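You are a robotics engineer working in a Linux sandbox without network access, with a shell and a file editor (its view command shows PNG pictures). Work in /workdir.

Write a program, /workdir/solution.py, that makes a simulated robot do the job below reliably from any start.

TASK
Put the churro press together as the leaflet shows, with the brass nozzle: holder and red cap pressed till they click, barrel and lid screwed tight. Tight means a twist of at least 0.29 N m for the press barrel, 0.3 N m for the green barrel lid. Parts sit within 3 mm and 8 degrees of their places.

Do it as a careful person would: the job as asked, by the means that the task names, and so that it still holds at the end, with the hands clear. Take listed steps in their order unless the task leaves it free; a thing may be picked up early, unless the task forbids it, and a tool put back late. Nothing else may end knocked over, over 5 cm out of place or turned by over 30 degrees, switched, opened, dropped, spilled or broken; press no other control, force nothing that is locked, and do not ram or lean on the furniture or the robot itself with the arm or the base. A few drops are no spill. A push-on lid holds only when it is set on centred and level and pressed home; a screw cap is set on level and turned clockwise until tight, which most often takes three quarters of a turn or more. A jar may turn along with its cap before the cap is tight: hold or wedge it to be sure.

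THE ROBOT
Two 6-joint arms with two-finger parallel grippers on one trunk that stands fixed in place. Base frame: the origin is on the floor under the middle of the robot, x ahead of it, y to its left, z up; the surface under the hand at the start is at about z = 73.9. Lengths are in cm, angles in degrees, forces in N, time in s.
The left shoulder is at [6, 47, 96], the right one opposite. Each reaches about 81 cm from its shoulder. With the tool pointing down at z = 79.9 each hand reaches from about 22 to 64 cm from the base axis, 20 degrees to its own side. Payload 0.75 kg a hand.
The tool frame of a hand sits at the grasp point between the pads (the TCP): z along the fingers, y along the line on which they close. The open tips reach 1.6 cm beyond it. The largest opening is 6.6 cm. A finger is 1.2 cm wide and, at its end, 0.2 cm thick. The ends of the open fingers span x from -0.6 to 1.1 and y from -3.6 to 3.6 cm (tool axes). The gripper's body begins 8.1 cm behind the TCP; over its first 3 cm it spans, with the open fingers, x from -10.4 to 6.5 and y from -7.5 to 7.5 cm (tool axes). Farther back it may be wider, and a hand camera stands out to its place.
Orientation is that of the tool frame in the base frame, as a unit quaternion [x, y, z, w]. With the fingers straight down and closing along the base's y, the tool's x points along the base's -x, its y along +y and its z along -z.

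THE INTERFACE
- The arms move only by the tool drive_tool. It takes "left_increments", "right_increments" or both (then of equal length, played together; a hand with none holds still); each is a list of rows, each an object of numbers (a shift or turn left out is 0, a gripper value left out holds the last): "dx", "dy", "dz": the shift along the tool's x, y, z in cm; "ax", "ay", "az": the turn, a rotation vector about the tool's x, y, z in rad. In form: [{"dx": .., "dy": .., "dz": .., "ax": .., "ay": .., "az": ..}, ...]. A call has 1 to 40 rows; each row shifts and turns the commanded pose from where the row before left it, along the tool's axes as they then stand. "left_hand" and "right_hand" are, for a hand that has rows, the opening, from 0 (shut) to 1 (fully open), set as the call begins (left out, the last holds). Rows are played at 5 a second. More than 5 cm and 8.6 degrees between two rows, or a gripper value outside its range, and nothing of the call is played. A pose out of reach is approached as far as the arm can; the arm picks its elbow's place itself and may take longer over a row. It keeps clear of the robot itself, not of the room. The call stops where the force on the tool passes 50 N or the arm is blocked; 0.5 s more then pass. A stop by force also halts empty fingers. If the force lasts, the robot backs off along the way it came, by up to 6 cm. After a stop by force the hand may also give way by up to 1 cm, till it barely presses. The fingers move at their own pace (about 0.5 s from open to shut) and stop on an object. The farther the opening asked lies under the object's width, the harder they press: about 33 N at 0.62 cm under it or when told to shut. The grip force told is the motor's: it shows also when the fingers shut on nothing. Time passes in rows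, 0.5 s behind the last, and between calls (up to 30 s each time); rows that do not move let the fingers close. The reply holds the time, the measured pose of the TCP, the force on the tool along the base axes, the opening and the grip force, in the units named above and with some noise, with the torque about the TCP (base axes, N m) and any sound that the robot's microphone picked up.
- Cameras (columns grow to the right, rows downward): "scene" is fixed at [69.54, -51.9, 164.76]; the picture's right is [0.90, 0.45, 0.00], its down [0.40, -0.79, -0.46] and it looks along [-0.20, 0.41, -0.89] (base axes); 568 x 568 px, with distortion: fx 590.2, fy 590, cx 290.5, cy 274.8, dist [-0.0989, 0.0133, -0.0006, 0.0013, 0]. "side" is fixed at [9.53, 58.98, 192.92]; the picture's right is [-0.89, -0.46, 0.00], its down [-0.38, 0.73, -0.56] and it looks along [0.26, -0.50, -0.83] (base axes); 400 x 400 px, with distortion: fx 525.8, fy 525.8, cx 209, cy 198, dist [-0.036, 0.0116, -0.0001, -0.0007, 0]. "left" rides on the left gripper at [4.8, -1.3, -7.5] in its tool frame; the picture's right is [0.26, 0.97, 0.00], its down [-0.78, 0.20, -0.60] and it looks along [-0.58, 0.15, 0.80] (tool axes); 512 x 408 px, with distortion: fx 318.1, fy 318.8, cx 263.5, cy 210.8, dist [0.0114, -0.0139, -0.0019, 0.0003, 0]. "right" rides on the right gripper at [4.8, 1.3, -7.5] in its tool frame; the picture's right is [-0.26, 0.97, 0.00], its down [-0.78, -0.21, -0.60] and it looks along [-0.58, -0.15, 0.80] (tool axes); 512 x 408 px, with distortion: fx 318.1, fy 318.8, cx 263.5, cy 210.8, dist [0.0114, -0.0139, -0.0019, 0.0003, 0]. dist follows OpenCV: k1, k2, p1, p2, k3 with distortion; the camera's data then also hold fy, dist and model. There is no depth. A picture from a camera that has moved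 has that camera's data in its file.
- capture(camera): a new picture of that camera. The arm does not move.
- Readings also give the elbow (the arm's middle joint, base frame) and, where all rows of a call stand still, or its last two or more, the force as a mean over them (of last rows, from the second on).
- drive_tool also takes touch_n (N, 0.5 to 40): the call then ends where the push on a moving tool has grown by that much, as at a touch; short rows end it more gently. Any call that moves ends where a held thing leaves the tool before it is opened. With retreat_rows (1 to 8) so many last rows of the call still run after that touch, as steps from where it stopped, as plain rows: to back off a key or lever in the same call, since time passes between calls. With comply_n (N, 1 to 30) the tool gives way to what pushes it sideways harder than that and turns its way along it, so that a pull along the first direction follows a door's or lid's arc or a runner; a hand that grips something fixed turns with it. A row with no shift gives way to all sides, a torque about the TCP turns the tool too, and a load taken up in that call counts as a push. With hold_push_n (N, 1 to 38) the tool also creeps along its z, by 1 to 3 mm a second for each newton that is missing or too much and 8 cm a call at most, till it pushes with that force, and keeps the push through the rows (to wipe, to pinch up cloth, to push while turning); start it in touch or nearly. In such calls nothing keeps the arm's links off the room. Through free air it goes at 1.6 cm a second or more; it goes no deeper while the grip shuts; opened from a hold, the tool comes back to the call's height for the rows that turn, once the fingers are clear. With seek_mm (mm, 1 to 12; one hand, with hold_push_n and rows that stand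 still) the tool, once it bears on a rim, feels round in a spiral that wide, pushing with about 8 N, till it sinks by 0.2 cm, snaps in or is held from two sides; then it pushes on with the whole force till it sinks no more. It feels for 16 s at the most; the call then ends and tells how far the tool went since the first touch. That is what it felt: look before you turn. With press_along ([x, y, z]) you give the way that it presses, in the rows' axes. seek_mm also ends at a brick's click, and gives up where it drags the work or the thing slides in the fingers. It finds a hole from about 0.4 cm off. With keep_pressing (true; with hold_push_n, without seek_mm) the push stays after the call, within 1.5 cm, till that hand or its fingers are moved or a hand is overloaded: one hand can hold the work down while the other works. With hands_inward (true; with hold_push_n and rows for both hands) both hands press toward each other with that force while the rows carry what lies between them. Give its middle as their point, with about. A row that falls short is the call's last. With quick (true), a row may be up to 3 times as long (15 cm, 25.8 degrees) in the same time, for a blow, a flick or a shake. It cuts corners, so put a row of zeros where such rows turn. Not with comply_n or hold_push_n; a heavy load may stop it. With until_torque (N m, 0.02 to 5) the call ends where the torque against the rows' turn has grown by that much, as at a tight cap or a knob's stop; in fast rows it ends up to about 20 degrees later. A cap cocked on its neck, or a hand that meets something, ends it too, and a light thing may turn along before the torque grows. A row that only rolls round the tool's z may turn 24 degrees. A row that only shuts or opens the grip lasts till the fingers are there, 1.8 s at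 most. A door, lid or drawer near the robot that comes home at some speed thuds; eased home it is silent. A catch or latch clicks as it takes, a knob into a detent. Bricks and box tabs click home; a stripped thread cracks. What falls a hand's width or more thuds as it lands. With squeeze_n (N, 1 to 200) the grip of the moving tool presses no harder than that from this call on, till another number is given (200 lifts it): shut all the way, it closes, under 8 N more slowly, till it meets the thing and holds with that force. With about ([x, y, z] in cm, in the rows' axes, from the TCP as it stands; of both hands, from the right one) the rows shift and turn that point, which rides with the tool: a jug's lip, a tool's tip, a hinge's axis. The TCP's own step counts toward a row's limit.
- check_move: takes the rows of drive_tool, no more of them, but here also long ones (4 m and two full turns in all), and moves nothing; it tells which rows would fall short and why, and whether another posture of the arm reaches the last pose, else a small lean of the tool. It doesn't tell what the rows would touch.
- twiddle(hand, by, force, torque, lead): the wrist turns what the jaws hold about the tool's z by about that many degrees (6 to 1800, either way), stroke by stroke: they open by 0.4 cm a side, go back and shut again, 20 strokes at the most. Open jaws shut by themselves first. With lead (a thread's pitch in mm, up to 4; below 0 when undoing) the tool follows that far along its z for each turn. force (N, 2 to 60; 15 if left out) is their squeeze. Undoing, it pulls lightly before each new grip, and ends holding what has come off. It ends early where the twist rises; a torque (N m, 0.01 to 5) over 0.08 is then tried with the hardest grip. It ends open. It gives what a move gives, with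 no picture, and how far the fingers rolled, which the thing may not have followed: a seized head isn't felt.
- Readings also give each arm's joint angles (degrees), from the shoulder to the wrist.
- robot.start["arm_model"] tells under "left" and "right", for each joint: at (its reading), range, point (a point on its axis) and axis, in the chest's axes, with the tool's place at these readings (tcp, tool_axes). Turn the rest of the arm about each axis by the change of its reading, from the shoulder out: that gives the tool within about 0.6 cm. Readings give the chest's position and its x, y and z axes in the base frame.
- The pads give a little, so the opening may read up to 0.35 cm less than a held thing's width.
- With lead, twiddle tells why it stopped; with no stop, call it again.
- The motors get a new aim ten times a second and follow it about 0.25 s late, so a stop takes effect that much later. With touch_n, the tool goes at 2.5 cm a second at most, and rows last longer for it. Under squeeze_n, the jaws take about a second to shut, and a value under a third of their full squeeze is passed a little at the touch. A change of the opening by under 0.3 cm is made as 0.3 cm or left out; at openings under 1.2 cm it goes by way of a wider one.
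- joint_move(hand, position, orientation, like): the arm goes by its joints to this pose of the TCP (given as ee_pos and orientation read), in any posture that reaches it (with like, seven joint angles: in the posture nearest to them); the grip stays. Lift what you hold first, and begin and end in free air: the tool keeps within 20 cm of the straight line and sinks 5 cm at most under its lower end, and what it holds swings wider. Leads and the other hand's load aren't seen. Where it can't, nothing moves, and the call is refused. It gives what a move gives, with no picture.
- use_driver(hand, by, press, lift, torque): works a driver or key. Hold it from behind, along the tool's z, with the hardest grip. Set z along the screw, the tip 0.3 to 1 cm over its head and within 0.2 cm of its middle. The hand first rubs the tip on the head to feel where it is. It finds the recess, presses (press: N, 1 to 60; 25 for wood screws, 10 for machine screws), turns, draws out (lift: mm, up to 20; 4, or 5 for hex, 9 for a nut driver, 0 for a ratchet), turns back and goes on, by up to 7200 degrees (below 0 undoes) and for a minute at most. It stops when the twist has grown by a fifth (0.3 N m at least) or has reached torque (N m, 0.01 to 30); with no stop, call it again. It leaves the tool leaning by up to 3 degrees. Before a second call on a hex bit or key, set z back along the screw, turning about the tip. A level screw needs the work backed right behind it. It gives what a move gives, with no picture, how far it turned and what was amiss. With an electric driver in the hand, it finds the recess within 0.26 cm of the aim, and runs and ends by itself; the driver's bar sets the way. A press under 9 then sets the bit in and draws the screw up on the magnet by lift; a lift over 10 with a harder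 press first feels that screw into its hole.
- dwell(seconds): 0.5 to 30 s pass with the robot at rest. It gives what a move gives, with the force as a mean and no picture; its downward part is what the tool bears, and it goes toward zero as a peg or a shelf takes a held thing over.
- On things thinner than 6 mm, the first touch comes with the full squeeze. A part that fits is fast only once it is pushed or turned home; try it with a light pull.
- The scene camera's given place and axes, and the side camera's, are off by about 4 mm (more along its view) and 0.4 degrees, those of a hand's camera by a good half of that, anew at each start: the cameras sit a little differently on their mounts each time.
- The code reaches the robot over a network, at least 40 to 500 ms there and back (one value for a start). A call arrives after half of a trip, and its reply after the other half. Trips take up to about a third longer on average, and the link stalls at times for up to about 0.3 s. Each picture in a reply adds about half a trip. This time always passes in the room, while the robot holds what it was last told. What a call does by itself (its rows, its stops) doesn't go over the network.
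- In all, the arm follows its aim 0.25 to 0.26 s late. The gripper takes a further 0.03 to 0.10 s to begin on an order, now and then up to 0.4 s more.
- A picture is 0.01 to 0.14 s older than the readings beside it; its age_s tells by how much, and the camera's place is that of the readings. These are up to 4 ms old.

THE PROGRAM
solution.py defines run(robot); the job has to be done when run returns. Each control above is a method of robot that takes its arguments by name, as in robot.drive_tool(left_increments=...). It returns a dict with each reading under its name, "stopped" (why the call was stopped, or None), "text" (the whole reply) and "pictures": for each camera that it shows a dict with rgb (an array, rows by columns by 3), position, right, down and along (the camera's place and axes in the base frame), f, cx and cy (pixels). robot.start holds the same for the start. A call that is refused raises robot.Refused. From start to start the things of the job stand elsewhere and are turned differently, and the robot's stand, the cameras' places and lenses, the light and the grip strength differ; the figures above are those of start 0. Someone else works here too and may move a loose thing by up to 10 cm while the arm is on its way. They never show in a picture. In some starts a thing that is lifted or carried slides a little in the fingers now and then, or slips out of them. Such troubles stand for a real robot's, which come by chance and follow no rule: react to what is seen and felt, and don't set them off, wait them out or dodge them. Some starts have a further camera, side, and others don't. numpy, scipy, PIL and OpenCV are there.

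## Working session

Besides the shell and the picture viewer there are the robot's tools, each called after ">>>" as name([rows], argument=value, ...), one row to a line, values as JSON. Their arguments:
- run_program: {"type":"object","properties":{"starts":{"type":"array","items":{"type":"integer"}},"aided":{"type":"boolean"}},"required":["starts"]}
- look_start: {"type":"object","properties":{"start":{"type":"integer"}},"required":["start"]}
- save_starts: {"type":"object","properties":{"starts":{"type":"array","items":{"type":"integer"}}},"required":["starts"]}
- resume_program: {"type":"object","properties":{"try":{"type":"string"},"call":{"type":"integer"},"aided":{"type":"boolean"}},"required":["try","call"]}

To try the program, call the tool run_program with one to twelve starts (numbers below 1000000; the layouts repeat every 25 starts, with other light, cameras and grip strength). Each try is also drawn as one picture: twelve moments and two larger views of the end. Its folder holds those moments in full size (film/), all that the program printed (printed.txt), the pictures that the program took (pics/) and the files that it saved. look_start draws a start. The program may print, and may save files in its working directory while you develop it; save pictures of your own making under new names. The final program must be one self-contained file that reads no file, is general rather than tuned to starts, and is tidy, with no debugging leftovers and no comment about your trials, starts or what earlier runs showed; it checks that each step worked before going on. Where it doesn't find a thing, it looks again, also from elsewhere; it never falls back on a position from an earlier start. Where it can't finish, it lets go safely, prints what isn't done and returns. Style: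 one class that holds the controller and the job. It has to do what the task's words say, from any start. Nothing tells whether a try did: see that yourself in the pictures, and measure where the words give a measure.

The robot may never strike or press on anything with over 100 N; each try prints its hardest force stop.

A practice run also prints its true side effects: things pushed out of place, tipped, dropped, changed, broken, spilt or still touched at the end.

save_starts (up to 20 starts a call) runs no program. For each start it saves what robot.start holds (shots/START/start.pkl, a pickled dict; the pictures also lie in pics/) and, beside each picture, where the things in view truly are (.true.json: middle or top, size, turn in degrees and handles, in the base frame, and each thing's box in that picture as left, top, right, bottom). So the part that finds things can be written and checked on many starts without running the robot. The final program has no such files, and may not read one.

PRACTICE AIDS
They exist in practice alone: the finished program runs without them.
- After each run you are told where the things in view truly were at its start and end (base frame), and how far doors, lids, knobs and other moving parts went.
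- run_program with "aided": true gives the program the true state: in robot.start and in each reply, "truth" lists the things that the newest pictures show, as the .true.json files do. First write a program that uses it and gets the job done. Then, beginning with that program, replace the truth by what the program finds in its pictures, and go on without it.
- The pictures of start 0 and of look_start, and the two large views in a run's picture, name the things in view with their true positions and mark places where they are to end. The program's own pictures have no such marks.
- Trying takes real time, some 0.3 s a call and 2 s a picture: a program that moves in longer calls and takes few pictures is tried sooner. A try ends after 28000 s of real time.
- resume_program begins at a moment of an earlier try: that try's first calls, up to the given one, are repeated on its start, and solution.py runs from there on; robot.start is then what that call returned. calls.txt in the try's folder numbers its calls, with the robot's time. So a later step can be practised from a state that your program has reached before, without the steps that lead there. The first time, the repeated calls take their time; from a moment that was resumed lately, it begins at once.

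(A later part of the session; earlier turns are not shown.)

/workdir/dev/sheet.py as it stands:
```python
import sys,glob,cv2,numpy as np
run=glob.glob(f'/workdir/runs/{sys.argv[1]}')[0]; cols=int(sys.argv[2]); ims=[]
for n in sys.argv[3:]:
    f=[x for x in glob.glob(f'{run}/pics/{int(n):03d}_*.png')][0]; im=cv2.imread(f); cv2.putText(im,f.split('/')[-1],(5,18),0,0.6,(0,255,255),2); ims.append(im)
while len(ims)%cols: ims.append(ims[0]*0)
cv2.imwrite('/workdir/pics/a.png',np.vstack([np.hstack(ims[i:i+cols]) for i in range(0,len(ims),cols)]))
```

```bash
cd /workdir && cat src/60_job.py | head -420
```

```text
    # ------------------------------------------------------------------ the job

    def reach_in(self, hand, tool, opening):
        """Brings the opened fingers from above to a grasp."""
        self.grip(hand, opening)
        self.move(hand, backed(tool, 2.5), speed=8)
        self.settle(hand, backed(tool, 2.5), 0.18)
        if self.advance(hand, backed(tool, 0.3)) > 0.5:
            raise Setback("something is in the fingers' way")
        self.settle(hand, tool, 0.13, along=0 * Z)

    def draw_stand(self, route, tired):
        """Draws the stand along the route, rather not with the tired hand. Tells which hand did it.

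        The fingers creep on the column, so they draw it only a short way at a time."""
        route = route[:20] if self.column_first() else route
        hand, grasp, width = self.stand_grasp(route, tired)
        self.park(OTHER[hand])
        self.travel(hand, backed(route[0] @ grasp, 6))
        if not self.sight("stand", [self.look(hand)]):
            raise Setback("the stand isn't where it was")
        self.reach_in(hand, self.things["stand"] @ grasp, width + 1.3)
        if abs(self.grip(hand, 0, wait=5) - width) > 0.45:
            raise Setback("the stand isn't gripped")
        self.p('width', hand, self.opening(hand), route[0][:2, 3], route[-1][:2, 3], grasp[:3, 2])
        self.things["stand"] = self.drag(hand, np.array(route), grasp)
        self.grip(hand, width + 1.1)
        self.move(hand, backed(self.tool(hand), 6), speed=6)
        self.grip(hand, FULL_OPENING)
        self.reseat()
        if not self.sight("stand", [self.look(hand)], 2.5, np.arange(-30, 31, 3) * DEG):
            raise Setback("the stand hasn't come along")
        self.reseat()
        return hand

    def drag(self, hand, route, grasp):
        """Drags the gripped stand along the route, bearing some of its weight, and tells where it ends.

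        An arm can pull only so hard across its own bearing. Where that isn't enough, it pulls toward its shoulder,
        for as long as there is room and the site comes nearer. The other arm then has to go on."""
        effort, force, ease, level = 4.0, 0 * Z, 1.0, self.tool(hand)[2, 3]
        for _ in range(len(route) + 20):
            tool = self.tool(hand)
            nearest = np.linalg.norm((route @ grasp - tool)[:, :2, 3], axis=1).argmin()
            stand = shifted(route[nearest], (tool - route[nearest] @ grasp)[:3, 3] * [1, 1, 0])
            miss, rest = ((route[min(nearest + ahead, len(route) - 1)] - stand)[:3, 3] for ahead in (6, len(route)))
            arm = (tool[:3, 3] - self.shoulder[hand]) * [1, 1, 0]
            rise = tool[2, 3] - level
            ease *= 0.8 if rise > 0.35 else 1
            across, most = unit(np.cross(Z, arm)), ease * 5.5e4 / (arm @ arm + 800)
            if np.linalg.norm(rest) < 0.6 or effort > 32 or rise > 0.65:
                break
            force = effort * unit(miss)
            if abs(force @ across) > most:
                force = np.copysign(most, force @ across) * across - np.sqrt(effort ** 2 - most ** 2) * unit(arm)
                poses = [backed(shifted(tool, -unit(arm)), back) for back in (0, 6)]
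                if (rest @ [-1, SIDE[hand], 0] < 0.5 or self.tightness([shifted(stand, -unit(arm))], 0.4)[0] > 0
                        or self.clearance(hand, poses, FULL_OPENING, skip=("stand", "pan")).min() < 0.5):
                    break
            twist = 0.0025 * np.cross(force, tool[:3, 3] - carry(stand, X))[2]
            goal = shifted(spun(stand @ frame(grasp[:3, 3]), twist), 0.8 * unit(force)) @ frame(0 * Z, grasp[:3, :3])
            try:
                self.follow(hand, self.line(hand, goal, 2)[-1:], free=False, force=force + min(0.3 * effort, 5) * Z)
            except Setback:
                return stand
            gone = (self.tool(hand) - tool)[:3, 3] @ unit(force)
            self.p('drag', nearest, self.tool(hand)[:3, 3], (stand - route[nearest])[1, 3], self.T('stand')[1] / DEG, self.T('stand')[2], 'e', effort, gone, 'lag', np.linalg.norm((self.aim[hand] - self.reading(hand))[:3, 3]), (self.F(hand)[0] @ np.c_[unit(arm), across, Z]).round(), twist / DEG, self.opening(hand))
            effort = max(effort + min(3 * (0.9 - gone), 0.4 * (46 - np.linalg.norm(self.state[hand + "_force"]))), 1)
        for share in (0.5, 0):
            self.strive(hand, stand @ grasp, share * force)
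        return stand

    def place_stand(self):
        """Gets the stand to the site. There each hand measures it from three sides, and the left arm's calibration is
        made to agree with the right's."""
        hand, places = None, []
        for strokes in itertools.count():
            route = self.stand_route()
            rest = np.linalg.norm((route[-1] - route[0])[:3, 3]) if route else 0
            if self.on_press("holder") or rest < 1.5 + 0.25 * strokes:
                break
            if strokes == 12:
                raise Setback("the stand doesn't get to its site")
            hand = self.draw_stand(route, hand)
        for hand in ("right", "left"):
            views = self.views_of(hand, carry(self.things["stand"], 6 * Z), 20 + 14 * self.on_press("barrel"))
            if not self.sight("stand", views):
                raise Setback("the stand isn't where it should be")
            places.append(self.things["stand"][:3, 3])
        self.error["left"][12:15] += places[0] - places[1]
        self.things["stand"] = frame(places[0], rotation(Z * yaw_of(self.things["stand"])))
        self.reseat()
        if "pan" in self.done and not self.on_press("holder"):
            self.push_pan_home()

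    def push_pan_home(self):
        """Pushes the pan back to its stop if it has crept out while the stand was drawn, or else fits it anew."""
        for _ in range(2):
            self.inspect("right", "pan")
            seat = self.seat("pan")
            plan = carry(inverse(seat), self.things["pan"][:3, 3])[0] < -0.12 and self.plan("pan", [[seat]])
            if not plan:
                break
            grasp = shifted(plan.grasp, [0.5, 0, 0.8])
            self.park(OTHER[plan.hand])
            self.travel(plan.hand, backed(seat @ grasp, 6))
            self.reach_in(plan.hand, self.things["pan"] @ grasp, plan.opening)
            self.shut_on(plan.hand, "pan", plan.width)
            self.advance(plan.hand, seat @ shifted(grasp, 0.35 * X), 0.7)
            self.let_go(plan.hand)
        self.assemble("pan")

    def take(self, name, plan, ways):
        """Looks at a part's place from above and at the part from near, plans anew, and picks it up."""
        hand, before = plan.hand, self.things[name]
        near = backed(before @ plan.grasp, 6.5)
        above = self.within_reach(hand, shifted(near, Z * max(self.table + 19 - near[2, 3], 0)))
        self.park(OTHER[hand])
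        self.travel(hand, near if above is None else above)
        self.check_places(hand, [name] + [other for other, _ in self.scene(name, before)])
        self.travel(hand, near)
        self.check_places(OTHER[hand], ["stand"])
        views = [self.look(hand)]
        if not self.sight(name, views):
            raise Setback(f"the {name} isn't where it was")
        for other, pose in self.scene(name, before):
            if "tray" in other and distance_to(self.parts[other].solids, carry(inverse(pose), before[:3, 3])) < 3:
                self.sight(other, views, 0.6)
        plan = self.plan(name, ways, [hand]) or plan
        self.p('TAKE', name, hand, np.arccos(-plan.grasp[2, 2]) / DEG, plan.opening, plan.cost)
        if angle_between((self.things[name] @ plan.grasp)[:3, 0], self.tool(hand)[:3, 0]) > 8 * DEG:
            self.travel(hand, backed(self.things[name] @ plan.grasp, 6.5))
            self.sight(name, views + [self.look(hand)])
        tool = self.things[name] @ plan.grasp
        self.reach_in(hand, tool, plan.opening)
        x, _, z = self.miss(hand, tool) @ tool[:3, :3]
        self.shut_on(hand, name, plan.width)
        self.p('width', self.opening(hand), self.state[hand + '_grip_force'], self.miss(hand, tool))
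        pose = shifted(inverse(plan.grasp), [x, 0, z])
        self.held[hand] = SimpleNamespace(name=name, pose=pose, width=plan.width, score=0.5)
        del self.things[name]
        self.move(hand, shifted(tool, plan.lift), speed=4)
        self.check_load(hand)

    def shut_on(self, hand, name, width):
        if abs(self.grip(hand, 0, wait=6) + 0.1 - width) > 0.25:
            raise Setback(f"the fingers shut to {self.opening(hand):.2f} cm on the {name}")

    def check_load(self, hand):
        """Finds how the part sits in the fingers: about as before, unless it has clearly slid. If it then fits worse
        than it did, it is searched for farther off."""
        load, view = self.held[hand], self.look(hand)
        pose, axes, spin = view.tool @ load.pose, view.tool[:3, :3], 0.03 * (self.parts[load.name].turns > 1)
        scene, doubt = self.scene(load.name, pose), [0.3, 0.08, 0.03, 0.01, 0.03, spin]
        found = self.home_in(load.name, pose, [view], (0.3, 0.1, 0), doubt, scene, axes=axes)
        pad, doubt = view.tool @ frame([0.3, 0, 1]), [0.3, 0.08, 0.3, 0.01, 0.05, spin]
        for swing, span in ((12, (0.7, 0, 1.2)), (36, (3, 0, 4))):
            swung = [pad @ frame(axes=rotation(Y * by * DEG)) @ inverse(pad) for by in range(-swing, swing + 1, 4)]
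            slid = max((self.home_in(load.name, turn @ pose, [view], span, doubt, scene, axes=axes) for turn in swung),
                       key=lambda fit: fit.score)
            self.pload(view, load, found, slid)  # dev
            if slid.score > found.score * min(1.08 + 2 * angle_between(slid.pose[:3, 2], found.pose[:3, 2]), 1.38):
                found = slid
            if found.score > 0.8 * load.score:
                break
        if self.borne_out(load.name, found):
            load.pose, load.score = inverse(view.tool) @ found.pose, found.score
        return view

    def bring(self, hand, ways):
        """Carries the held part to just over where the easiest of the ways begins, and tells that way."""
        load = self.held[hand]
        strain, way = self.best_way(hand, inverse(load.pose), load.width, ways)
        if np.isinf(strain):
            raise Setback(f"the {hand} hand can't bring the {load.name} there")
        self.travel(hand, shifted(way[0], Z * max(self.table + 11 - way[0][2, 3], 0.5)) @ inverse(load.pose))
        return way

    def let_go(self, hand):
        """Opens the fingers and draws them back."""
        load, tool = self.held[hand], self.tool(hand)
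        self.strive(hand, tool)
        self.grip(hand, self.opening(hand) + (2 if load else 1), wait=5)
        if load:
            self.things[load.name], self.held[hand] = tool @ load.pose, None
        self.move(hand, backed(tool, 2), speed=3)
        self.grip(hand, FULL_OPENING, wait=1)
        clear = self.within_reach(hand, backed(tool, 6.5))
        self.move(hand, backed(tool, 6.5) if clear is None else clear, speed=6)

    def set_down(self, hand, ways):
        """Puts the held part down on the table."""
        way = self.bring(hand, ways)
        self.check_load(hand)
        over, down = np.array(way) @ inverse(self.held[hand].pose)
        self.move(hand, over, speed=8)
        self.advance(hand, shifted(down, -0.15 * Z))
        self.let_go(hand)

    def slide_in(self, hand, way):
        """Brings the pan in under the ring and pushes it to the stop. It only just fits between the rails, so first
        the edge on the arm's side is lowered and laid against its rail, then the other."""
        *leading, seat = way
        side = SIDE[hand] * np.sign(seat[1, 1])
        self.check_load(hand)
        grasp = inverse(self.held[hand].pose)

        def edge_at(beyond, over, roll):
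            edge = frame([-0.8, side * (4.5 + beyond), over], rotation(-X * side * roll * DEG))
            return seat @ edge @ frame(-4.5 * side * Y, rotation(Z * skew * DEG)) @ grasp

        for pose in leading:
            self.move(hand, pose @ grasp, speed=5)
            self.settle(hand, pose @ grasp, 0.2)
        for play, skew in ((0.45, 0), (0.55, 1.8), (0.55, -1.8), (0.7, 0)):
            self.move(hand, edge_at(-play, 1.1, 6), speed=3)
            self.settle(hand, edge_at(-play, 1.1, 6), 0.1, self.held[hand].pose[:3, 3])
            for place in ((-play, 0.25, 6), (play, 0.25, 6), (play, 0.1, 0), (0, -0.15, 0)):
                self.move(hand, edge_at(*place), speed=1.5, free=False)
                self.look(hand)  # dev
                self.p('pan', place, *self.bel(hand), self.rel('pan'))
            if self.miss(hand, edge_at(0, 0, 0))[2] > -0.42:
                self.advance(hand, shifted(self.tool(hand), 1.15 * seat[:3, 0]), 0.7)
                return
            self.move(hand, edge_at(0, 1.2, 0), speed=3)
        raise Setback("the pan doesn't go in")

    def line_up(self, hand):
        """Sees the load and the press under it in one picture. Tells how far the press shows beside where it was."""
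        load, before = self.held[hand], self.held[hand].pose
        name, view = STEPS[load.name].on, self.check_load(hand)
        if np.linalg.norm((load.pose - before)[:3, 3]) > 2.5:
            raise Setback(f"the {load.name} has slid far in the fingers")
        pose, doubt = self.things[name], [0.15, 0.15, 0.02, 0.002, 0.002, 0.02 * (name == "stand")]
        found = self.fit(name, pose, [view], doubt, self.scene(name, pose))
        self.p('lineup', found.score, found.count, (found.pose - pose)[:2, 3])
        return (found.pose - pose)[:3, 3] * [1, 1, 0] * (found.score > 0.45 and found.count > 25)

    def lower(self, hand, rest):
        """Lowers the load into the press. Where it is held up, it is lifted a little and tried beside that place."""
        load, step = self.held[hand], STEPS[self.held[hand].name]
        height = step.entry - step.rest
        for attempt, aside in enumerate((0, 0, 0.13, 0.14, 0.16, 0.19, 0.22, 0.25, 0.28)):
            goal = shifted(rest, self.line_up(hand) + aside * heading(2.4 * attempt)) @ inverse(load.pose)
            over = shifted(goal, (height + 0.35) * Z)
            self.move(hand, over, speed=3)
            self.settle(hand, over, 0.04, load.pose[:3, 3])
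            if self.advance(hand, shifted(goal, max(height - 0.8, -0.15) * Z), 0.45) < 0.5 and height > 0.65:
                self.advance(hand, shifted(goal, -0.15 * Z))
            height = -self.miss(hand, goal)[2]
            self.look(hand)  # dev
            self.p('lower', height, *self.bel(hand), self.F(hand)[0], self.rel(load.name))
            if height < 0.28:
                return
            self.move(hand, shifted(goal, (height + 0.7) * Z), speed=3)
        raise Setback(f"the {load.name} doesn't go in")

    def from_above(self, point, leans=(0,)):
        """The hand, and its pose, that best reach down to a point on the press, leaning outward if they must."""
        options = []
        for lean, hand in itertools.product(np.array(leans) * DEG, ("right", "left")):
            x, y, _ = point - self.shoulder[hand]
            pose = frame(point, tool_axes(np.arctan2(y, x), lean))
            options.append((min(self.leeway(hand, backed(pose, 6)), 4 * DEG), hand, pose))
        return max(options, key=lambda option: option[0])[1:]

    def press(self, name):
        """Presses the fingertips on a part's top, ever harder, till it clicks; on the seal's high side, lightly."""
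        top = carry(self.seat(name), self.parts[name].height * Z)
        if name == "seal":
            top -= 2.1 * unit(self.things[name][:3, 2] * [1, 1, 0])
        hand, home = self.from_above(top, (0, 5, 10, 15))
        home, clicks = home @ frame([-0.4, 0, -1.6]), self.clicks
        self.park(OTHER[hand])
        self.travel(hand, backed(home, 4))
        self.grip(hand, 3.5 if name == "holder" else 0)
        self.check_places(OTHER[hand], ["stand"])
        self.move(hand, backed(home, 1.8), speed=6)
        self.settle(hand, backed(home, 1.8))
        self.advance(hand, home, 0.7)
        with contextlib.suppress(Setback):  # The jolt of the click may stop the arm.
            for push in range(4, 64 if name in PRESSED else 8, 4):
                self.strive(hand, home, -push * Z)
                if self.clicks > clicks or np.linalg.norm(self.state[hand + "_force"]) > 44:
                    break
        self.p('push', hand, push, self.miss(hand, home), *self.F(hand))
        self.strive(hand, self.tool(hand))
        self.move(hand, backed(home, 4), speed=6)
        self.grip(hand, FULL_OPENING)
        if name in PRESSED and self.clicks == clicks:
            raise Setback(f"the {name} doesn't click")
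        return hand

    @staticmethod
    def stroke_ends(twists):
        """Whether the twists so far show that the part is firm, the fingers slip, or the press turns along."""
        slips = twists.max() > TIGHT and twists[-1] < twists.max() - 0.13
        return twists[-1] > FIRM or slips or (twists > 1.5 * TIGHT).sum() >= 4 or (twists > TIGHT).sum() >= 10

    def screw(self, name):
        """Turns a part clockwise, stroke by stroke, till it is tight. The steps are short, and shorter once the twist
        rises, since fingers that slip round a tight part lever it over. The hand then also holds the press down."""
        (hand, middle), peaks = self.from_above(carry(self.seat(name), (10.4 if name == "barrel" else 1.5) * Z)), []

        def rolled(degrees, drop=0.0):
            return spun(middle, degrees * DEG - self.posture(hand, middle)[5]) @ frame([-0.3, 0, drop])

        self.park(OTHER[hand])
        self.travel(hand, backed(rolled(-100), 6))
        self.check_places(OTHER[hand], ["stand"])
        self.reach_in(hand, rolled(-100), FULL_OPENING)
        while max(peaks, default=0) < FIRM - 0.15 and sum(peak > TIGHT for peak in peaks) < 3 and len(peaks) < 10:
            self.move(hand, rolled(0), rolled(-158))
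            idle, twists = [], [0.0]
            for angle in (-152, -149, -146):
                self.move(hand, rolled(angle))
                idle.append(self.state[hand + "_moment"][2])
            self.settle(hand, rolled(angle))
            self.shut_on(hand, name, STEPS[name].width)
            while angle < 145 and not self.stroke_ends(np.array(twists)):
                angle += 2.5 if twists[-1] > 0.11 or len(twists) < 3 else 12
                push = 10 * (max(twists) > 0.18)
                self.follow(hand, self.line(hand, rolled(angle, 0.25), 2), free=False, force=-push * Z)
                twists.append(self.state[hand + "_moment"][2] - np.mean(idle))
            self.look(hand)  # dev
            self.p('stroke', np.mean(idle), len(twists), np.array(twists[-12:]), self.miss(hand, rolled(angle)), self.rel(name), self.T('stand')[1] / DEG)
            peaks.append(max(twists))
            self.strive(hand, self.tool(hand))
            self.grip(hand, FULL_OPENING)
        self.move(hand, backed(self.tool(hand), 6), speed=6)
        if max(peaks) < 1.3 * TIGHT:
            raise Setback(f"the {name} doesn't get tight")
        print(f"The {name} is screwed tight with {max(peaks):.2f} N m.")
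        stand = self.things["stand"]
        self.sight("stand", [self.look(OTHER[hand])], 1.0, np.arange(-45, 11, 3) * DEG)
        self.p('standturn', yaw_of(stand) / DEG, yaw_of(self.things["stand"]) / DEG, self.T('stand')[1] / DEG + 90)
        turned = self.things["stand"]
        self.things["stand"] = frame([*turned[:2, 3], stand[2, 3]], rotation(Z * yaw_of(turned)))
        return hand

    def on_press(self, name):
        """Whether a part was last seen or left over the stand's ring."""
        stand = self.things.get("stand", frame())
        return name in self.things and np.linalg.norm((self.things[name] - stand)[:2, 3]) < 4

    def inspect(self, hand, name):
        """Looks at a part on the press, and takes down where it is. If it is caught on one side, it leans."""
        seat = self.things[name] = self.seat(name)
        part, lean = self.parts[name], (5 if name == "pan" else 11) * DEG
        views = self.views_of(hand, carry(seat, part.height * Z), 24 if name == "pan" else 15)
        doubt, scene = [0.3, 0.3, 0.3, 0.02, 0.02, 0.05 * (part.turns > 1)], self.scene(name, seat)
        turns = np.arange(-90, 90, 6) * DEG if name == "holder" else (0,)
        found = self.home_in(name, shifted(seat, 0.5 * Z), views, (0.6, 0.6, 0.8), doubt, scene, turns)
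        found = self.allow_lean(name, found, views, lean)
        miss = carry(found.pose, part.height * Z) - carry(seat, part.height * Z)
        self.p('inspect', name, len(views), found.score, found.merit, miss, found.pose[:2, 2] / DEG, self.rel(name))
        if not self.borne_out(name, found):
            del self.things[name]
            raise Setback(f"the {name} isn't on the press")
        cocked = angle_between(found.pose[:3, 2], Z) > 0.6 * lean or self.askew(name, found.pose)
        self.things[name] = found.pose if cocked else shifted(seat, miss * [1, 1, miss[2] > 0.25])
        if name in ("lid", "disc"):
            plunger = self.things["plunger"]
            self.things["plunger"] = shifted(plunger, (self.things[name] - plunger)[:3, 3] * [1, 1, 0])
            self.sight("plunger", views, 0.3)

    def askew(self, name, pose):
        """Whether a part leans too far to be pressed straight or, if it isn't round, is turned against the stand."""
        turned = self.parts[name].turns > 1 and abs(pose[:3, 0] @ self.things["stand"][:3, 1]) > np.sin(5 * DEG)
        return turned or angle_between(pose[:3, 2], Z) > (25 if name == "seal" else 9) * DEG

    def sits(self, name, above=0.0):
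        """Whether a part is straight, and in its place or at most so far over it."""
        pose, (beside, over) = self.things[name], dict(pan=(0.3, 0.33), cap=(0.8, 0.5)).get(name, (0.8, 0.33))
        x, y, z = (pose - self.seat(name))[:3, 3]
        straight = angle_between(pose[:3, 2], Z) < 3 * DEG and not self.askew(name, pose)
        return straight and np.hypot(x, y) < beside and z < above + over

    def lay_aside(self, name):
        """Puts a part down where it can be gripped better."""
        for ready in (True, False):
            aside = self.ways_aside(name, ready)
            plan = aside and self.plan(name, aside)
            if plan:
                self.take(name, plan, aside)
                self.set_down(plan.hand, aside)
                return self.find_again(name, carry(self.things.pop(name), self.parts[name].middle)[:2])
        raise Setback(f"no hand can take the {name}")

    def put_in(self, name):
        """Fetches a part and puts it in its place. Where no hand can do that at one go, it is first laid aside."""
        ways = self.ways_in(name)
        for moves in itertools.count():
            plan = self.plan(name, ways)
            if plan:
                break
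            if moves == 3:
                raise Setback(f"no hand can bring the {name} to its place")
            self.lay_aside(name)
        under_ring = name == "pan" and self.on_press(name)
        self.take(name, plan, ways)
        way = ways[0][1:] if under_ring else self.bring(plan.hand, ways)
        self.check_places(OTHER[plan.hand], ["stand"])
        if name == "pan":
            self.slide_in(plan.hand, way)
        else:
            self.lower(plan.hand, way[-1])
        self.let_go(plan.hand)
        return plan.hand

    def assemble(self, name):
        """One step of the leaflet."""
        if not self.sits(name, STEPS[name].rest * (name in SCREWED)):
            self.clicks = 0
            self.inspect(self.put_in(name), name)
        if self.askew(name, self.things[name]):
            raise Setback(f"the {name} lies askew")
        if name in PRESSED and not self.clicks or name in (*PRESSED, "seal") and not self.sits(name):
            self.inspect(self.press(name), name)
```

```bash
cd /workdir && sed -n 420,520p src/60_job.py; for r in 076_start228 076_start235 076_start223; do echo "== $r"; ls runs/$r/pics | grep png | wc -l; grep -n capture runs/$r/calls.txt | awk '{printf "%s@%s ", $1, $2}' | head -c 2500; echo; ls runs/$r/pics | grep png | tr '\n' ' ' | sed 's/.png//g' | head -c 2500; echo; done
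```

```text
            self.inspect(self.press(name), name)
        if name in SCREWED:
            self.inspect(self.screw(name), name)
        if not self.sits(name):
            raise Setback(f"the {name} doesn't sit in its place")

    def free_hands(self):
        """Puts down what a hand still holds, and draws the hands back from what they touch."""
        for hand, load in self.held.items():
            tool = self.tool(hand)
            if load and self.grip(hand, 0) > 0.45 * load.width:
                seat = (self.seat(load.name) - tool @ load.pose)[:3, 3]
                if np.linalg.norm(seat[:2]) < 9 and seat[2] + STEPS[load.name].entry > -3.5:
                    clear = shifted(tool, (seat[2] + STEPS[load.name].entry + 1) * Z)
                    outward = (seat[1] + 10 * SIDE[hand]) * Y * (load.name == "pan")
                    self.move(hand, clear, shifted(clear, outward), speed=4)
                self.check_load(hand)
                self.set_down(hand, self.ways_aside(load.name) or self.ways_aside(load.name, ready=False))
            elif load or self.clearance(hand, [tool], self.opening(hand)).min() < 2:
                self.let_go(hand)
            self.grip(hand, FULL_OPENING)

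    def get_bearings(self, name):
        """Finds all that is loose, places and measures the stand, and looks at the part if it was left on the press."""
        self.free_hands()
        fitted = self.done + [name] * int(self.on_press(name))
        self.find_things([thing for thing, part in self.parts.items() if part.colour and thing not in fitted])
        if name in fitted:
            self.things[name] = self.seat(name)
        self.place_stand()
        if name in fitted:
            self.inspect(self.nearer_hand(self.things["stand"][1, 3]), name)

    def persist(self, name):
        """Does a step. After a setback it gets its bearings anew and tries again."""
        self.doubted = []
        for attempt in range(TRIES):
            try:
                if attempt or not self.done:
                    self.get_bearings(name)
                elif name == "holder":
                    self.place_stand()
                self.checkpoint(name)  # dev
                self.aim_anew()
                return self.assemble(name)
            except Setback as setback:
                print(f"Setback with the {name}: {setback}.")
                self.p('SETBACK', setback)
                self.checkpoint()  # dev
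        raise Setback(f"the {name} failed {TRIES} times")

    def withdraw(self):
        """Lets go and takes both hands clear, as far as that can be done."""
        with contextlib.suppress(Setback):
            self.free_hands()
        for hand in HANDS:
            with contextlib.suppress(Setback):
                if self.held[hand]:
                    self.advance(hand, shifted(self.tool(hand), (self.table - self.tool(hand)[2, 3]) * Z))
                    self.let_go(hand)
                self.park(hand)

    def run(self):
        self.aim_anew()
        try:
            for name in STEPS:
                if name in self.done: continue  # dev
                self.persist(name)
                self.done.append(name)
        except Exception as trouble:
            print(f"Not done: {', '.join(name for name in STEPS if name not in self.done)}; {trouble}.")
        self.withdraw()
== 076_start228
178
8:8@17.0 10:10@20.9 12:12@27.6 14:14@31.5 16:16@36.8 18:18@40.3 20:20@43.6 22:22@47.1 24:24@54.9 27:27@62.4 29:29@66.3 31:31@73.0 33:33@76.9 35:35@82.2 37:37@85.7 39:39@89.0 41:41@92.5 43:43@100.2 46:46@138.0 70:70@169.8 73:73@180.2 96:96@210.8 99:99@220.8 121:121@250.2 124:124@260.2 141:141@283.5 143:143@286.2 145:145@290.6 147:147@294.9 150:150@303.4 152:152@307.7 154:154@312.0 158:158@318.6 160:160@320.9 161:161@321.5 170:170@335.3 173:173@349.0 174:174@349.5 193:193@381.9 195:195@386.3 197:197@390.7 200:200@401.2 218:218@426.0 220:220@428.7 222:222@433.0 224:224@437.3 227:227@445.6 229:229@450.0 231:231@454.3 234:234@463.7 236:236@468.1 238:238@472.5 256:256@510.3 258:258@514.8 260:260@519.1 264:264@528.2 266:266@530.5 267:267@531.1 275:275@544.3 277:277@549.9 278:278@550.5 297:297@578.1 299:299@582.4 301:301@586.7 304:304@595.9 322:322@621.6 324:324@625.9 326:326@630.2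 331:331@644.6 333:333@648.5 335:335@655.4 337:337@659.3 339:339@664.8 341:341@668.4 343:343@671.7 345:345@675.2 347:347@683.0 350:350@690.3 352:352@694.3 354:354@701.0 356:356@705.0 358:358@710.5 360:360@714.0 362:362@717.3 364:364@720.9 366:366@728.8 369:369@766.1 371:371@770.5 373:373@774.7 376:376@783.1 378:378@787.4 380:380@791.7 383:383@800.9 385:385@805.2 387:387@809.5 394:394@828.4 396:396@830.5 397:397@831.1 399:399@839.6 407:407@853.1 409:409@859.1 410:410@859.6 432:432@891.1 434:434@895.5 436:436@899.8 440:440@914.3 442:442@916.6 443:443@917.2 451:451@938.1 453:453@945.1 454:454@945.6 465:465@967.7 467:467@972.0 469:469@976.4 474:474@990.1 476:476@992.6 477:477@993.2 486:486@1008.1 488:488@1017.8 489:489@1018.3 509:509@1050.0 511:511@1054.3 513:513@1058.6 515:515@1062.5 680:680@1328.1 683:683@1339.1 685:685@1343.4 687:687@1347.7 691:691@1357.7 693:693@1359.2 694:694@1359.7 703:703@1374.8 705:705@1381.5 706:706@1382.1 732:732@1421.4 734:734@1425.8 736:736@1430.1 740:740@1443.0 742:742@1445.3 743:743@1445.9 753:753@1463.9 755:755@1471.6 756:756@1472.1 772:772@1497.6 774:774@1501.9 776:776@1506.2 778:778@1515.8 932:932@1754.7 934:934@1757.8 936:936@1762.1 938:938@1766.4 942:942@1783.8 944:944@1786.1 945:945@1786.7 953:953@1802.0 955:955@1810.9 956:956@1811.4 970:970@1833.3 972:972@1837.5 974:974@1841.8 978:978@1856.6 980:980@1858.9 981:981@1859.4 984:984@1871.5 994:994@1886.6 996:996@1893.5 997:997@1894.0 1012:1012@1922.2 1014:1014@1926.6 1016:1016@1931.0 1019:1019@1937.5 1034:1034@1959.2 1036:1036@1963.5 1038:1038@1967.8 
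000_left 000_right 000_scene 000_side 010_left 013_left 016_left 018_left 021_left 023_left 026_left 028_left 031_left 035_right 037_right 040_right 042_right 045_right 047_right 050_right 052_right 055_right 059_left 086_left 090_right 1001_right 1003_left 1004_right 1012_right 1014_left 1015_right 1029_right 1031_right 1033_right 1037_right 1039_left 1040_right 1044_right 1054_right 1056_left 1057_right 1072_right 1074_right 1076_right 1079_left 1094_right 1096_right 1098_right 116_right 120_left 144_left 148_right 166_right 168_right 171_right 173_right 176_left 179_left 181_left 185_left 187_right 188_left 198_left 202_right 203_left 223_left 226_left 228_left 231_right 250_right 253_right 255_right 257_right 260_left 262_left 265_left 268_right 270_right 272_right 292_right 294_right 296_right 300_right 302_left 303_right 312_right 314_left 315_right 335_right 337_right 339_right 343_left 361_right 363_right 366_right 371_left 373_left 375_left 377_left 380_left 382_left 384_left 386_left 388_left 391_right 393_right 396_right 398_right 400_right 402_right 404_right 406_right 408_right 412_right 414_right 416_right 419_left 421_left 423_left 426_right 428_right 431_right 438_left 440_right 441_left 443_left 452_left 454_right 455_left 477_left 479_left 482_left 486_left 488_right 489_left 497_left 499_right 500_left 512_left 514_left 516_left 521_right 523_left 524_right 534_right 536_left 537_right 557_right 560_right 562_right 564_left 733_left 736_right 738_right 740_right 744_right 746_left 747_right 757_right 759_left 760_right 786_right 788_right 790_right 795_right 797_left 798_right 808_right 810_left 811_right 827_right 829_right 831_right 833_left 990_left 992_right 994_right 996_right 
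== 076_start235
194
8:8@16.5 10:10@20.3 12:12@26.9 14:14@30.6 16:16@35.5 18:18@38.9 20:20@42.0 22:22@45.4 24:24@52.9 27:27@60.0 29:29@63.8 31:31@70.3 33:33@74.0 35:35@79.2 37:37@82.5 39:39@85.7 41:41@89.0 43:43@96.6 46:46@133.9 51:51@145.1 53:53@148.8 55:55@155.4 57:57@159.1 59:59@164.1 61:61@167.6 63:63@170.7 65:65@174.2 67:67@182.0 70:70@189.7 72:72@193.4 74:74@200.0 76:76@203.7 78:78@209.1 80:80@212.4 82:82@215.6 84:84@218.9 86:86@226.4 89:89@264.0 128:128@309.5 131:131@318.4 133:133@322.5 135:135@326.8 138:138@335.1 140:140@339.2 142:142@343.8 146:146@350.2 148:148@352.4 149:149@352.8 157:157@365.1 159:159@370.6 160:160@371.0 176:176@402.7 178:178@406.8 180:180@411.3 183:183@423.2 206:206@451.4 208:208@455.7 210:210@459.9 212:212@464.0 215:215@472.5 217:217@476.7 219:219@481.2 222:222@490.1 224:224@494.3 226:226@498.4 230:230@508.0 232:232@510.2 233:233@510.7 242:242@524.7 256:256@549.0 258:258@552.8 260:260@559.4 262:262@563.1 264:264@568.0 266:266@571.6 268:268@574.7 270:270@578.1 272:272@585.9 275:275@593.0 277:277@596.8 279:279@603.3 281:281@607.1 283:283@612.4 285:285@617.4 287:287@620.5 289:289@623.8 291:291@631.6 294:294@669.1 296:296@673.3 298:298@677.4 301:301@685.9 303:303@690.0 305:305@694.6 308:308@703.6 310:310@707.7 312:312@711.9 316:316@720.1 318:318@722.2 319:319@722.6 328:328@735.5 330:330@740.9 331:331@741.4 350:350@768.1 352:352@772.2 354:354@776.4 357:357@785.5 373:373@807.5 375:375@811.6 377:377@815.8 382:382@832.2 384:384@834.2 385:385@834.6 387:387@840.9 398:398@856.5 400:400@861.9 401:401@862.4 422:422@892.4 424:424@896.6 426:426@901.1 430:430@915.4 432:432@917.5 433:433@918.0 435:435@927.9 443:443@940.1 445:445@947.0 446:446@947.5 464:464@975.0 466:466@979.2 468:468@983.7 473:473@996.4 475:475@998.5 476:476@999.0 484:484@1012.5 487:487@1026.3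 488:488@1026.8 507:507@1056.0 509:509@1060.1 511:511@1064.2 513:513@1067.9 697:697@1361.7 700:700@1373.2 702:702@1377.4 704:704@1381.5 708:708@1392.1 710:710@1393.5 711:711@1393.9 719:719@1408.2 721:721@1415.0 722:722@1415.4 742:742@1446.4 744:744@1450.6 746:746@1454.7 750:750@1467.8 752:752@1470.0 753:753@1470.4 761:761@1485.9 763:763@1493.0 764:764@1493.5 780:780@1517.5 782:782@1521.6 784:784@1525.8 786:786@1535.0 944:944@1767.3 946:946@1770.3 948:948@1774.5 950:950@1778.6 954:954@1795.9 956:956@1798.0 957:957@1798.5 959:959@1803.8 968:968@1816.7 970:970@1825.0 971:971@1825.5 988:988@1849.6 990:990@1853.7 992:992@1857.9 996:996@1868.5 998:998@1870.7 999:999@1871.2 1001:1001@1874.5 1011:1011@1888.9 1013:1013
000_left 000_right 000_scene 000_side 010_left 013_left 016_left 018_left 021_left 023_left 026_left 028_left 031_left 035_right 037_right 040_right 042_right 045_right 047_right 050_right 052_right 055_right 059_left 065_left 068_left 070_left 073_left 075_left 078_left 080_left 082_left 085_left 088_right 091_right 093_right 096_right 098_right 1002_left 1004_right 1006_right 1008_right 100_right 1012_right 1014_left 1015_right 1017_right 1026_right 1029_left 1030_right 103_right 1047_right 1049_right 1051_right 1055_right 1057_left 1058_right 105_right 1060_right 1070_right 1072_left 1073_right 107_right 1091_right 1094_right 1096_right 1099_left 1109_right 1111_right 1113_right 112_left 154_left 157_right 159_right 162_right 165_left 167_left 169_left 174_left 176_right 177_left 186_left 188_right 189_left 206_left 209_left 211_left 214_right 238_right 241_right 243_right 245_right 248_left 250_left 253_left 256_right 258_right 260_right 265_right 267_left 268_right 277_right 292_left 294_left 296_left 298_left 301_left 303_left 305_left 307_left 309_left 312_right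 314_right 317_right 319_right 321_right 323_right 325_right 327_right 329_right 334_right 336_right 338_right 341_left 343_left 345_left 348_right 351_right 353_right 357_right 359_left 360_right 369_right 371_left 372_right 392_right 394_right 396_right 400_left 416_right 418_right 420_right 426_left 428_right 429_left 431_left 442_left 444_right 445_left 467_left 469_left 471_left 475_left 477_right 478_left 481_left 489_left 491_right 492_left 510_left 513_left 515_left 520_right 522_left 523_right 531_right 534_left 535_right 555_right 557_right 559_right 561_left 750_left 753_right 755_right 757_right 761_right 763_left 764_right 773_right 775_left 776_right 796_right 798_right 800_right 804_right 806_left 807_right 816_right 818_left 819_right 835_right 837_right 839_right 841_left 
== 076_start223
169
8:8@18.4 10:10@22.9 12:12@30.2 14:14@34.6 16:16@40.4 18:18@44.3 20:20@48.1 22:22@52.1 24:24@60.3 27:27@68.3 29:29@72.7 31:31@79.9 33:33@84.3 35:35@90.1 37:37@94.1 39:39@97.9 41:41@101.8 43:43@110.0 46:46@148.2 82:82@198.6 85:85@208.6 87:87@213.4 89:89@218.2 92:92@227.3 94:94@232.1 96:96@236.9 100:100@244.8 102:102@247.6 103:103@248.4 112:112@263.8 114:114@270.3 115:115@271.1 131:131@307.3 133:133@312.1 135:135@317.1 137:137@324.6 158:158@355.9 161:161@365.8 163:163@370.8 165:165@375.6 168:168@384.8 170:170@389.5 172:172@394.3 175:175@404.1 177:177@408.9 179:179@413.7 183:183@424.2 185:185@427.0 186:186@427.8 195:195@443.5 197:197@452.6 198:198@453.4 217:217@487.5 219:219@492.3 221:221@497.0 224:224@507.5 239:239@532.9 241:241@537.7 243:243@542.5 248:248@559.8 250:250@562.4 251:251@563.2 263:263@584.8 265:265@592.7 266:266@593.5 287:287@627.5 289:289@632.3 291:291@637.1 295:295@652.8 297:297@655.6 298:298@656.4 306:306@678.4 309:309@694.1 310:310@694.9 327:327@721.4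 329:329@726.2 331:331@731.0 336:336@744.2 338:338@746.2 339:339@747.0 347:347@761.8 349:349@768.7 350:350@769.5 370:370@802.2 372:372@807.0 374:374@811.7 376:376@815.9 537:537@1109.1 540:540@1120.8 542:542@1125.8 544:544@1130.6 548:548@1141.5 550:550@1143.5 551:551@1144.4 559:559@1159.9 561:561@1167.1 562:562@1168.0 582:582@1206.1 584:584@1210.9 586:586@1215.7 590:590@1234.1 592:592@1237.0 593:593@1237.8 601:601@1254.8 615:615@1283.5 617:617@1287.9 619:619@1295.1 621:621@1299.6 623:623@1305.6 625:625@1309.6 627:627@1313.3 629:629@1317.3 631:631@1325.5 634:634@1333.7 636:636@1338.1 638:638@1345.3 640:640@1349.8 642:642@1355.8 644:644@1359.8 646:646@1363.6 648:648@1367.6 650:650@1376.0 653:653@1401.8 655:655@1406.7 657:657@1411.5 660:660@1420.6 662:662@1425.4 664:664@1430.2 669:669@1444.8 671:671@1447.6 672:672@1448.4 681:681@1467.0 683:683@1474.8 684:684@1475.6 706:706@1512.6 708:708@1517.4 710:710@1522.2 712:712@1532.0 861:861@1794.9 863:863@1797.6 865:865@1802.5 867:867@1807.3 871:871@1824.2 873:873@1826.9 874:874@1827.8 884:884@1845.2 886:886@1854.1 887:887@1855.0 907:907@1887.2 909:909@1892.0 911:911@1896.7 915:915@1912.3 917:917@1915.0 918:918@1915.9 920:920@1924.5 929:929@1940.7 931:931@1947.9 932:932@1948.7 950:950@1979.3 952:952@1984.0 954:954@1988.8 957:957@1996.0 974:974@2023.0 976:976@2027.8 978:978@2032.5 
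000_left 000_right 000_scene 000_side 010_left 013_left 016_left 018_left 021_left 023_left 026_left 028_left 031_left 035_right 037_right 040_right 042_right 045_right 047_right 050_right 052_right 055_right 059_left 100_left 1010_right 1012_right 1014_right 1017_left 1035_right 1037_right 1039_right 104_right 106_right 108_right 112_left 114_left 117_left 121_left 123_right 124_left 134_left 137_right 138_left 156_left 159_left 161_left 163_left 186_left 190_right 192_right 194_right 197_left 200_left 202_left 205_right 208_right 210_right 214_right 216_left 217_right 227_right 229_left 230_right 251_right 253_right 255_right 259_left 275_right 277_right 279_right 284_left 287_right 288_left 300_left 303_right 304_left 326_left 328_left 330_left 334_left 336_right 337_left 346_left 349_right 350_left 368_left 370_left 372_left 378_right 380_left 381_right 389_right 391_left 392_right 413_right 415_right 417_right 419_left 586_left 589_right 592_right 594_right 598_right 600_left 601_right 609_right 611_left 612_right 633_right 635_right 637_right 641_right 643_left 644_right 653_right 667_left 669_left 671_left 673_left 675_left 677_left 679_left 682_left 684_left 687_right 689_right 691_right 693_right 695_right 697_right 699_right 701_right 703_right 707_right 709_right 711_right 714_left 716_left 718_left 723_right 725_left 726_right 735_right 737_left 738_right 761_right 763_right 765_right 767_left 919_left 921_right 923_right 925_right 930_right 932_left 933_right 943_right 945_left 946_right 966_right 968_right 970_right 975_right 977_left 978_right 980_right 989_right 991_left 992_right 
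```

```bash
cd /workdir && python dev/sheet.py 076_start228 3 335 337 339 361 363 366 426 428 431 && cp pics/a.png pics/s228.png && python dev/sheet.py 076_start235 3 59 112 154 277 357 360 && cp pics/a.png pics/s235.png && python dev/sheet.py 076_start223 3 641 644 653 723 726 735 && cp pics/a.png pics/s223.png; sed -n 296,335p runs/076_start228/calls.txt; sed -n 386,396p runs/076_start228/calls.txt
```

```text
296 577.8 s drive_tool
297 578.1 s capture
298 582.1 s drive_tool
299 582.4 s capture
300 586.4 s drive_tool
301 586.7 s capture
302 594.0 s drive_tool
303 595.6 s drive_tool
304 595.9 s capture
305 598.0 s drive_tool
306 599.0 s drive_tool
307 600.4 s drive_tool
308 601.8 s drive_tool
309 603.4 s drive_tool
310 605.0 s drive_tool
311 606.1 s drive_tool
312 607.1 s drive_tool
313 608.2 s drive_tool
314 609.2 s drive_tool
315 610.2 s drive_tool
316 611.2 s drive_tool
317 612.2 s drive_tool
318 613.5 s drive_tool
319 615.6 s drive_tool
320 617.2 s drive_tool
321 621.1 s drive_tool
322 621.6 s capture
323 625.6 s drive_tool
324 625.9 s capture
325 629.9 s drive_tool
326 630.2 s capture
327 635.0 s drive_tool
328 636.4 s drive_tool
329 640.3 s drive_tool
330 644.3 s drive_tool
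331 644.6 s capture
332 648.2 s drive_tool
333 648.5 s capture
334 655.1 s drive_tool
335 655.4 s capture
386 809.2 s drive_tool
387 809.5 s capture
388 814.1 s joint_move
389 815.1 s joint_move
390 816.1 s joint_move
391 817.1 s joint_move
392 822.6 s drive_tool
393 828.1 s drive_tool
394 828.4 s capture
395 830.2 s drive_tool
396 830.5 s capture
```

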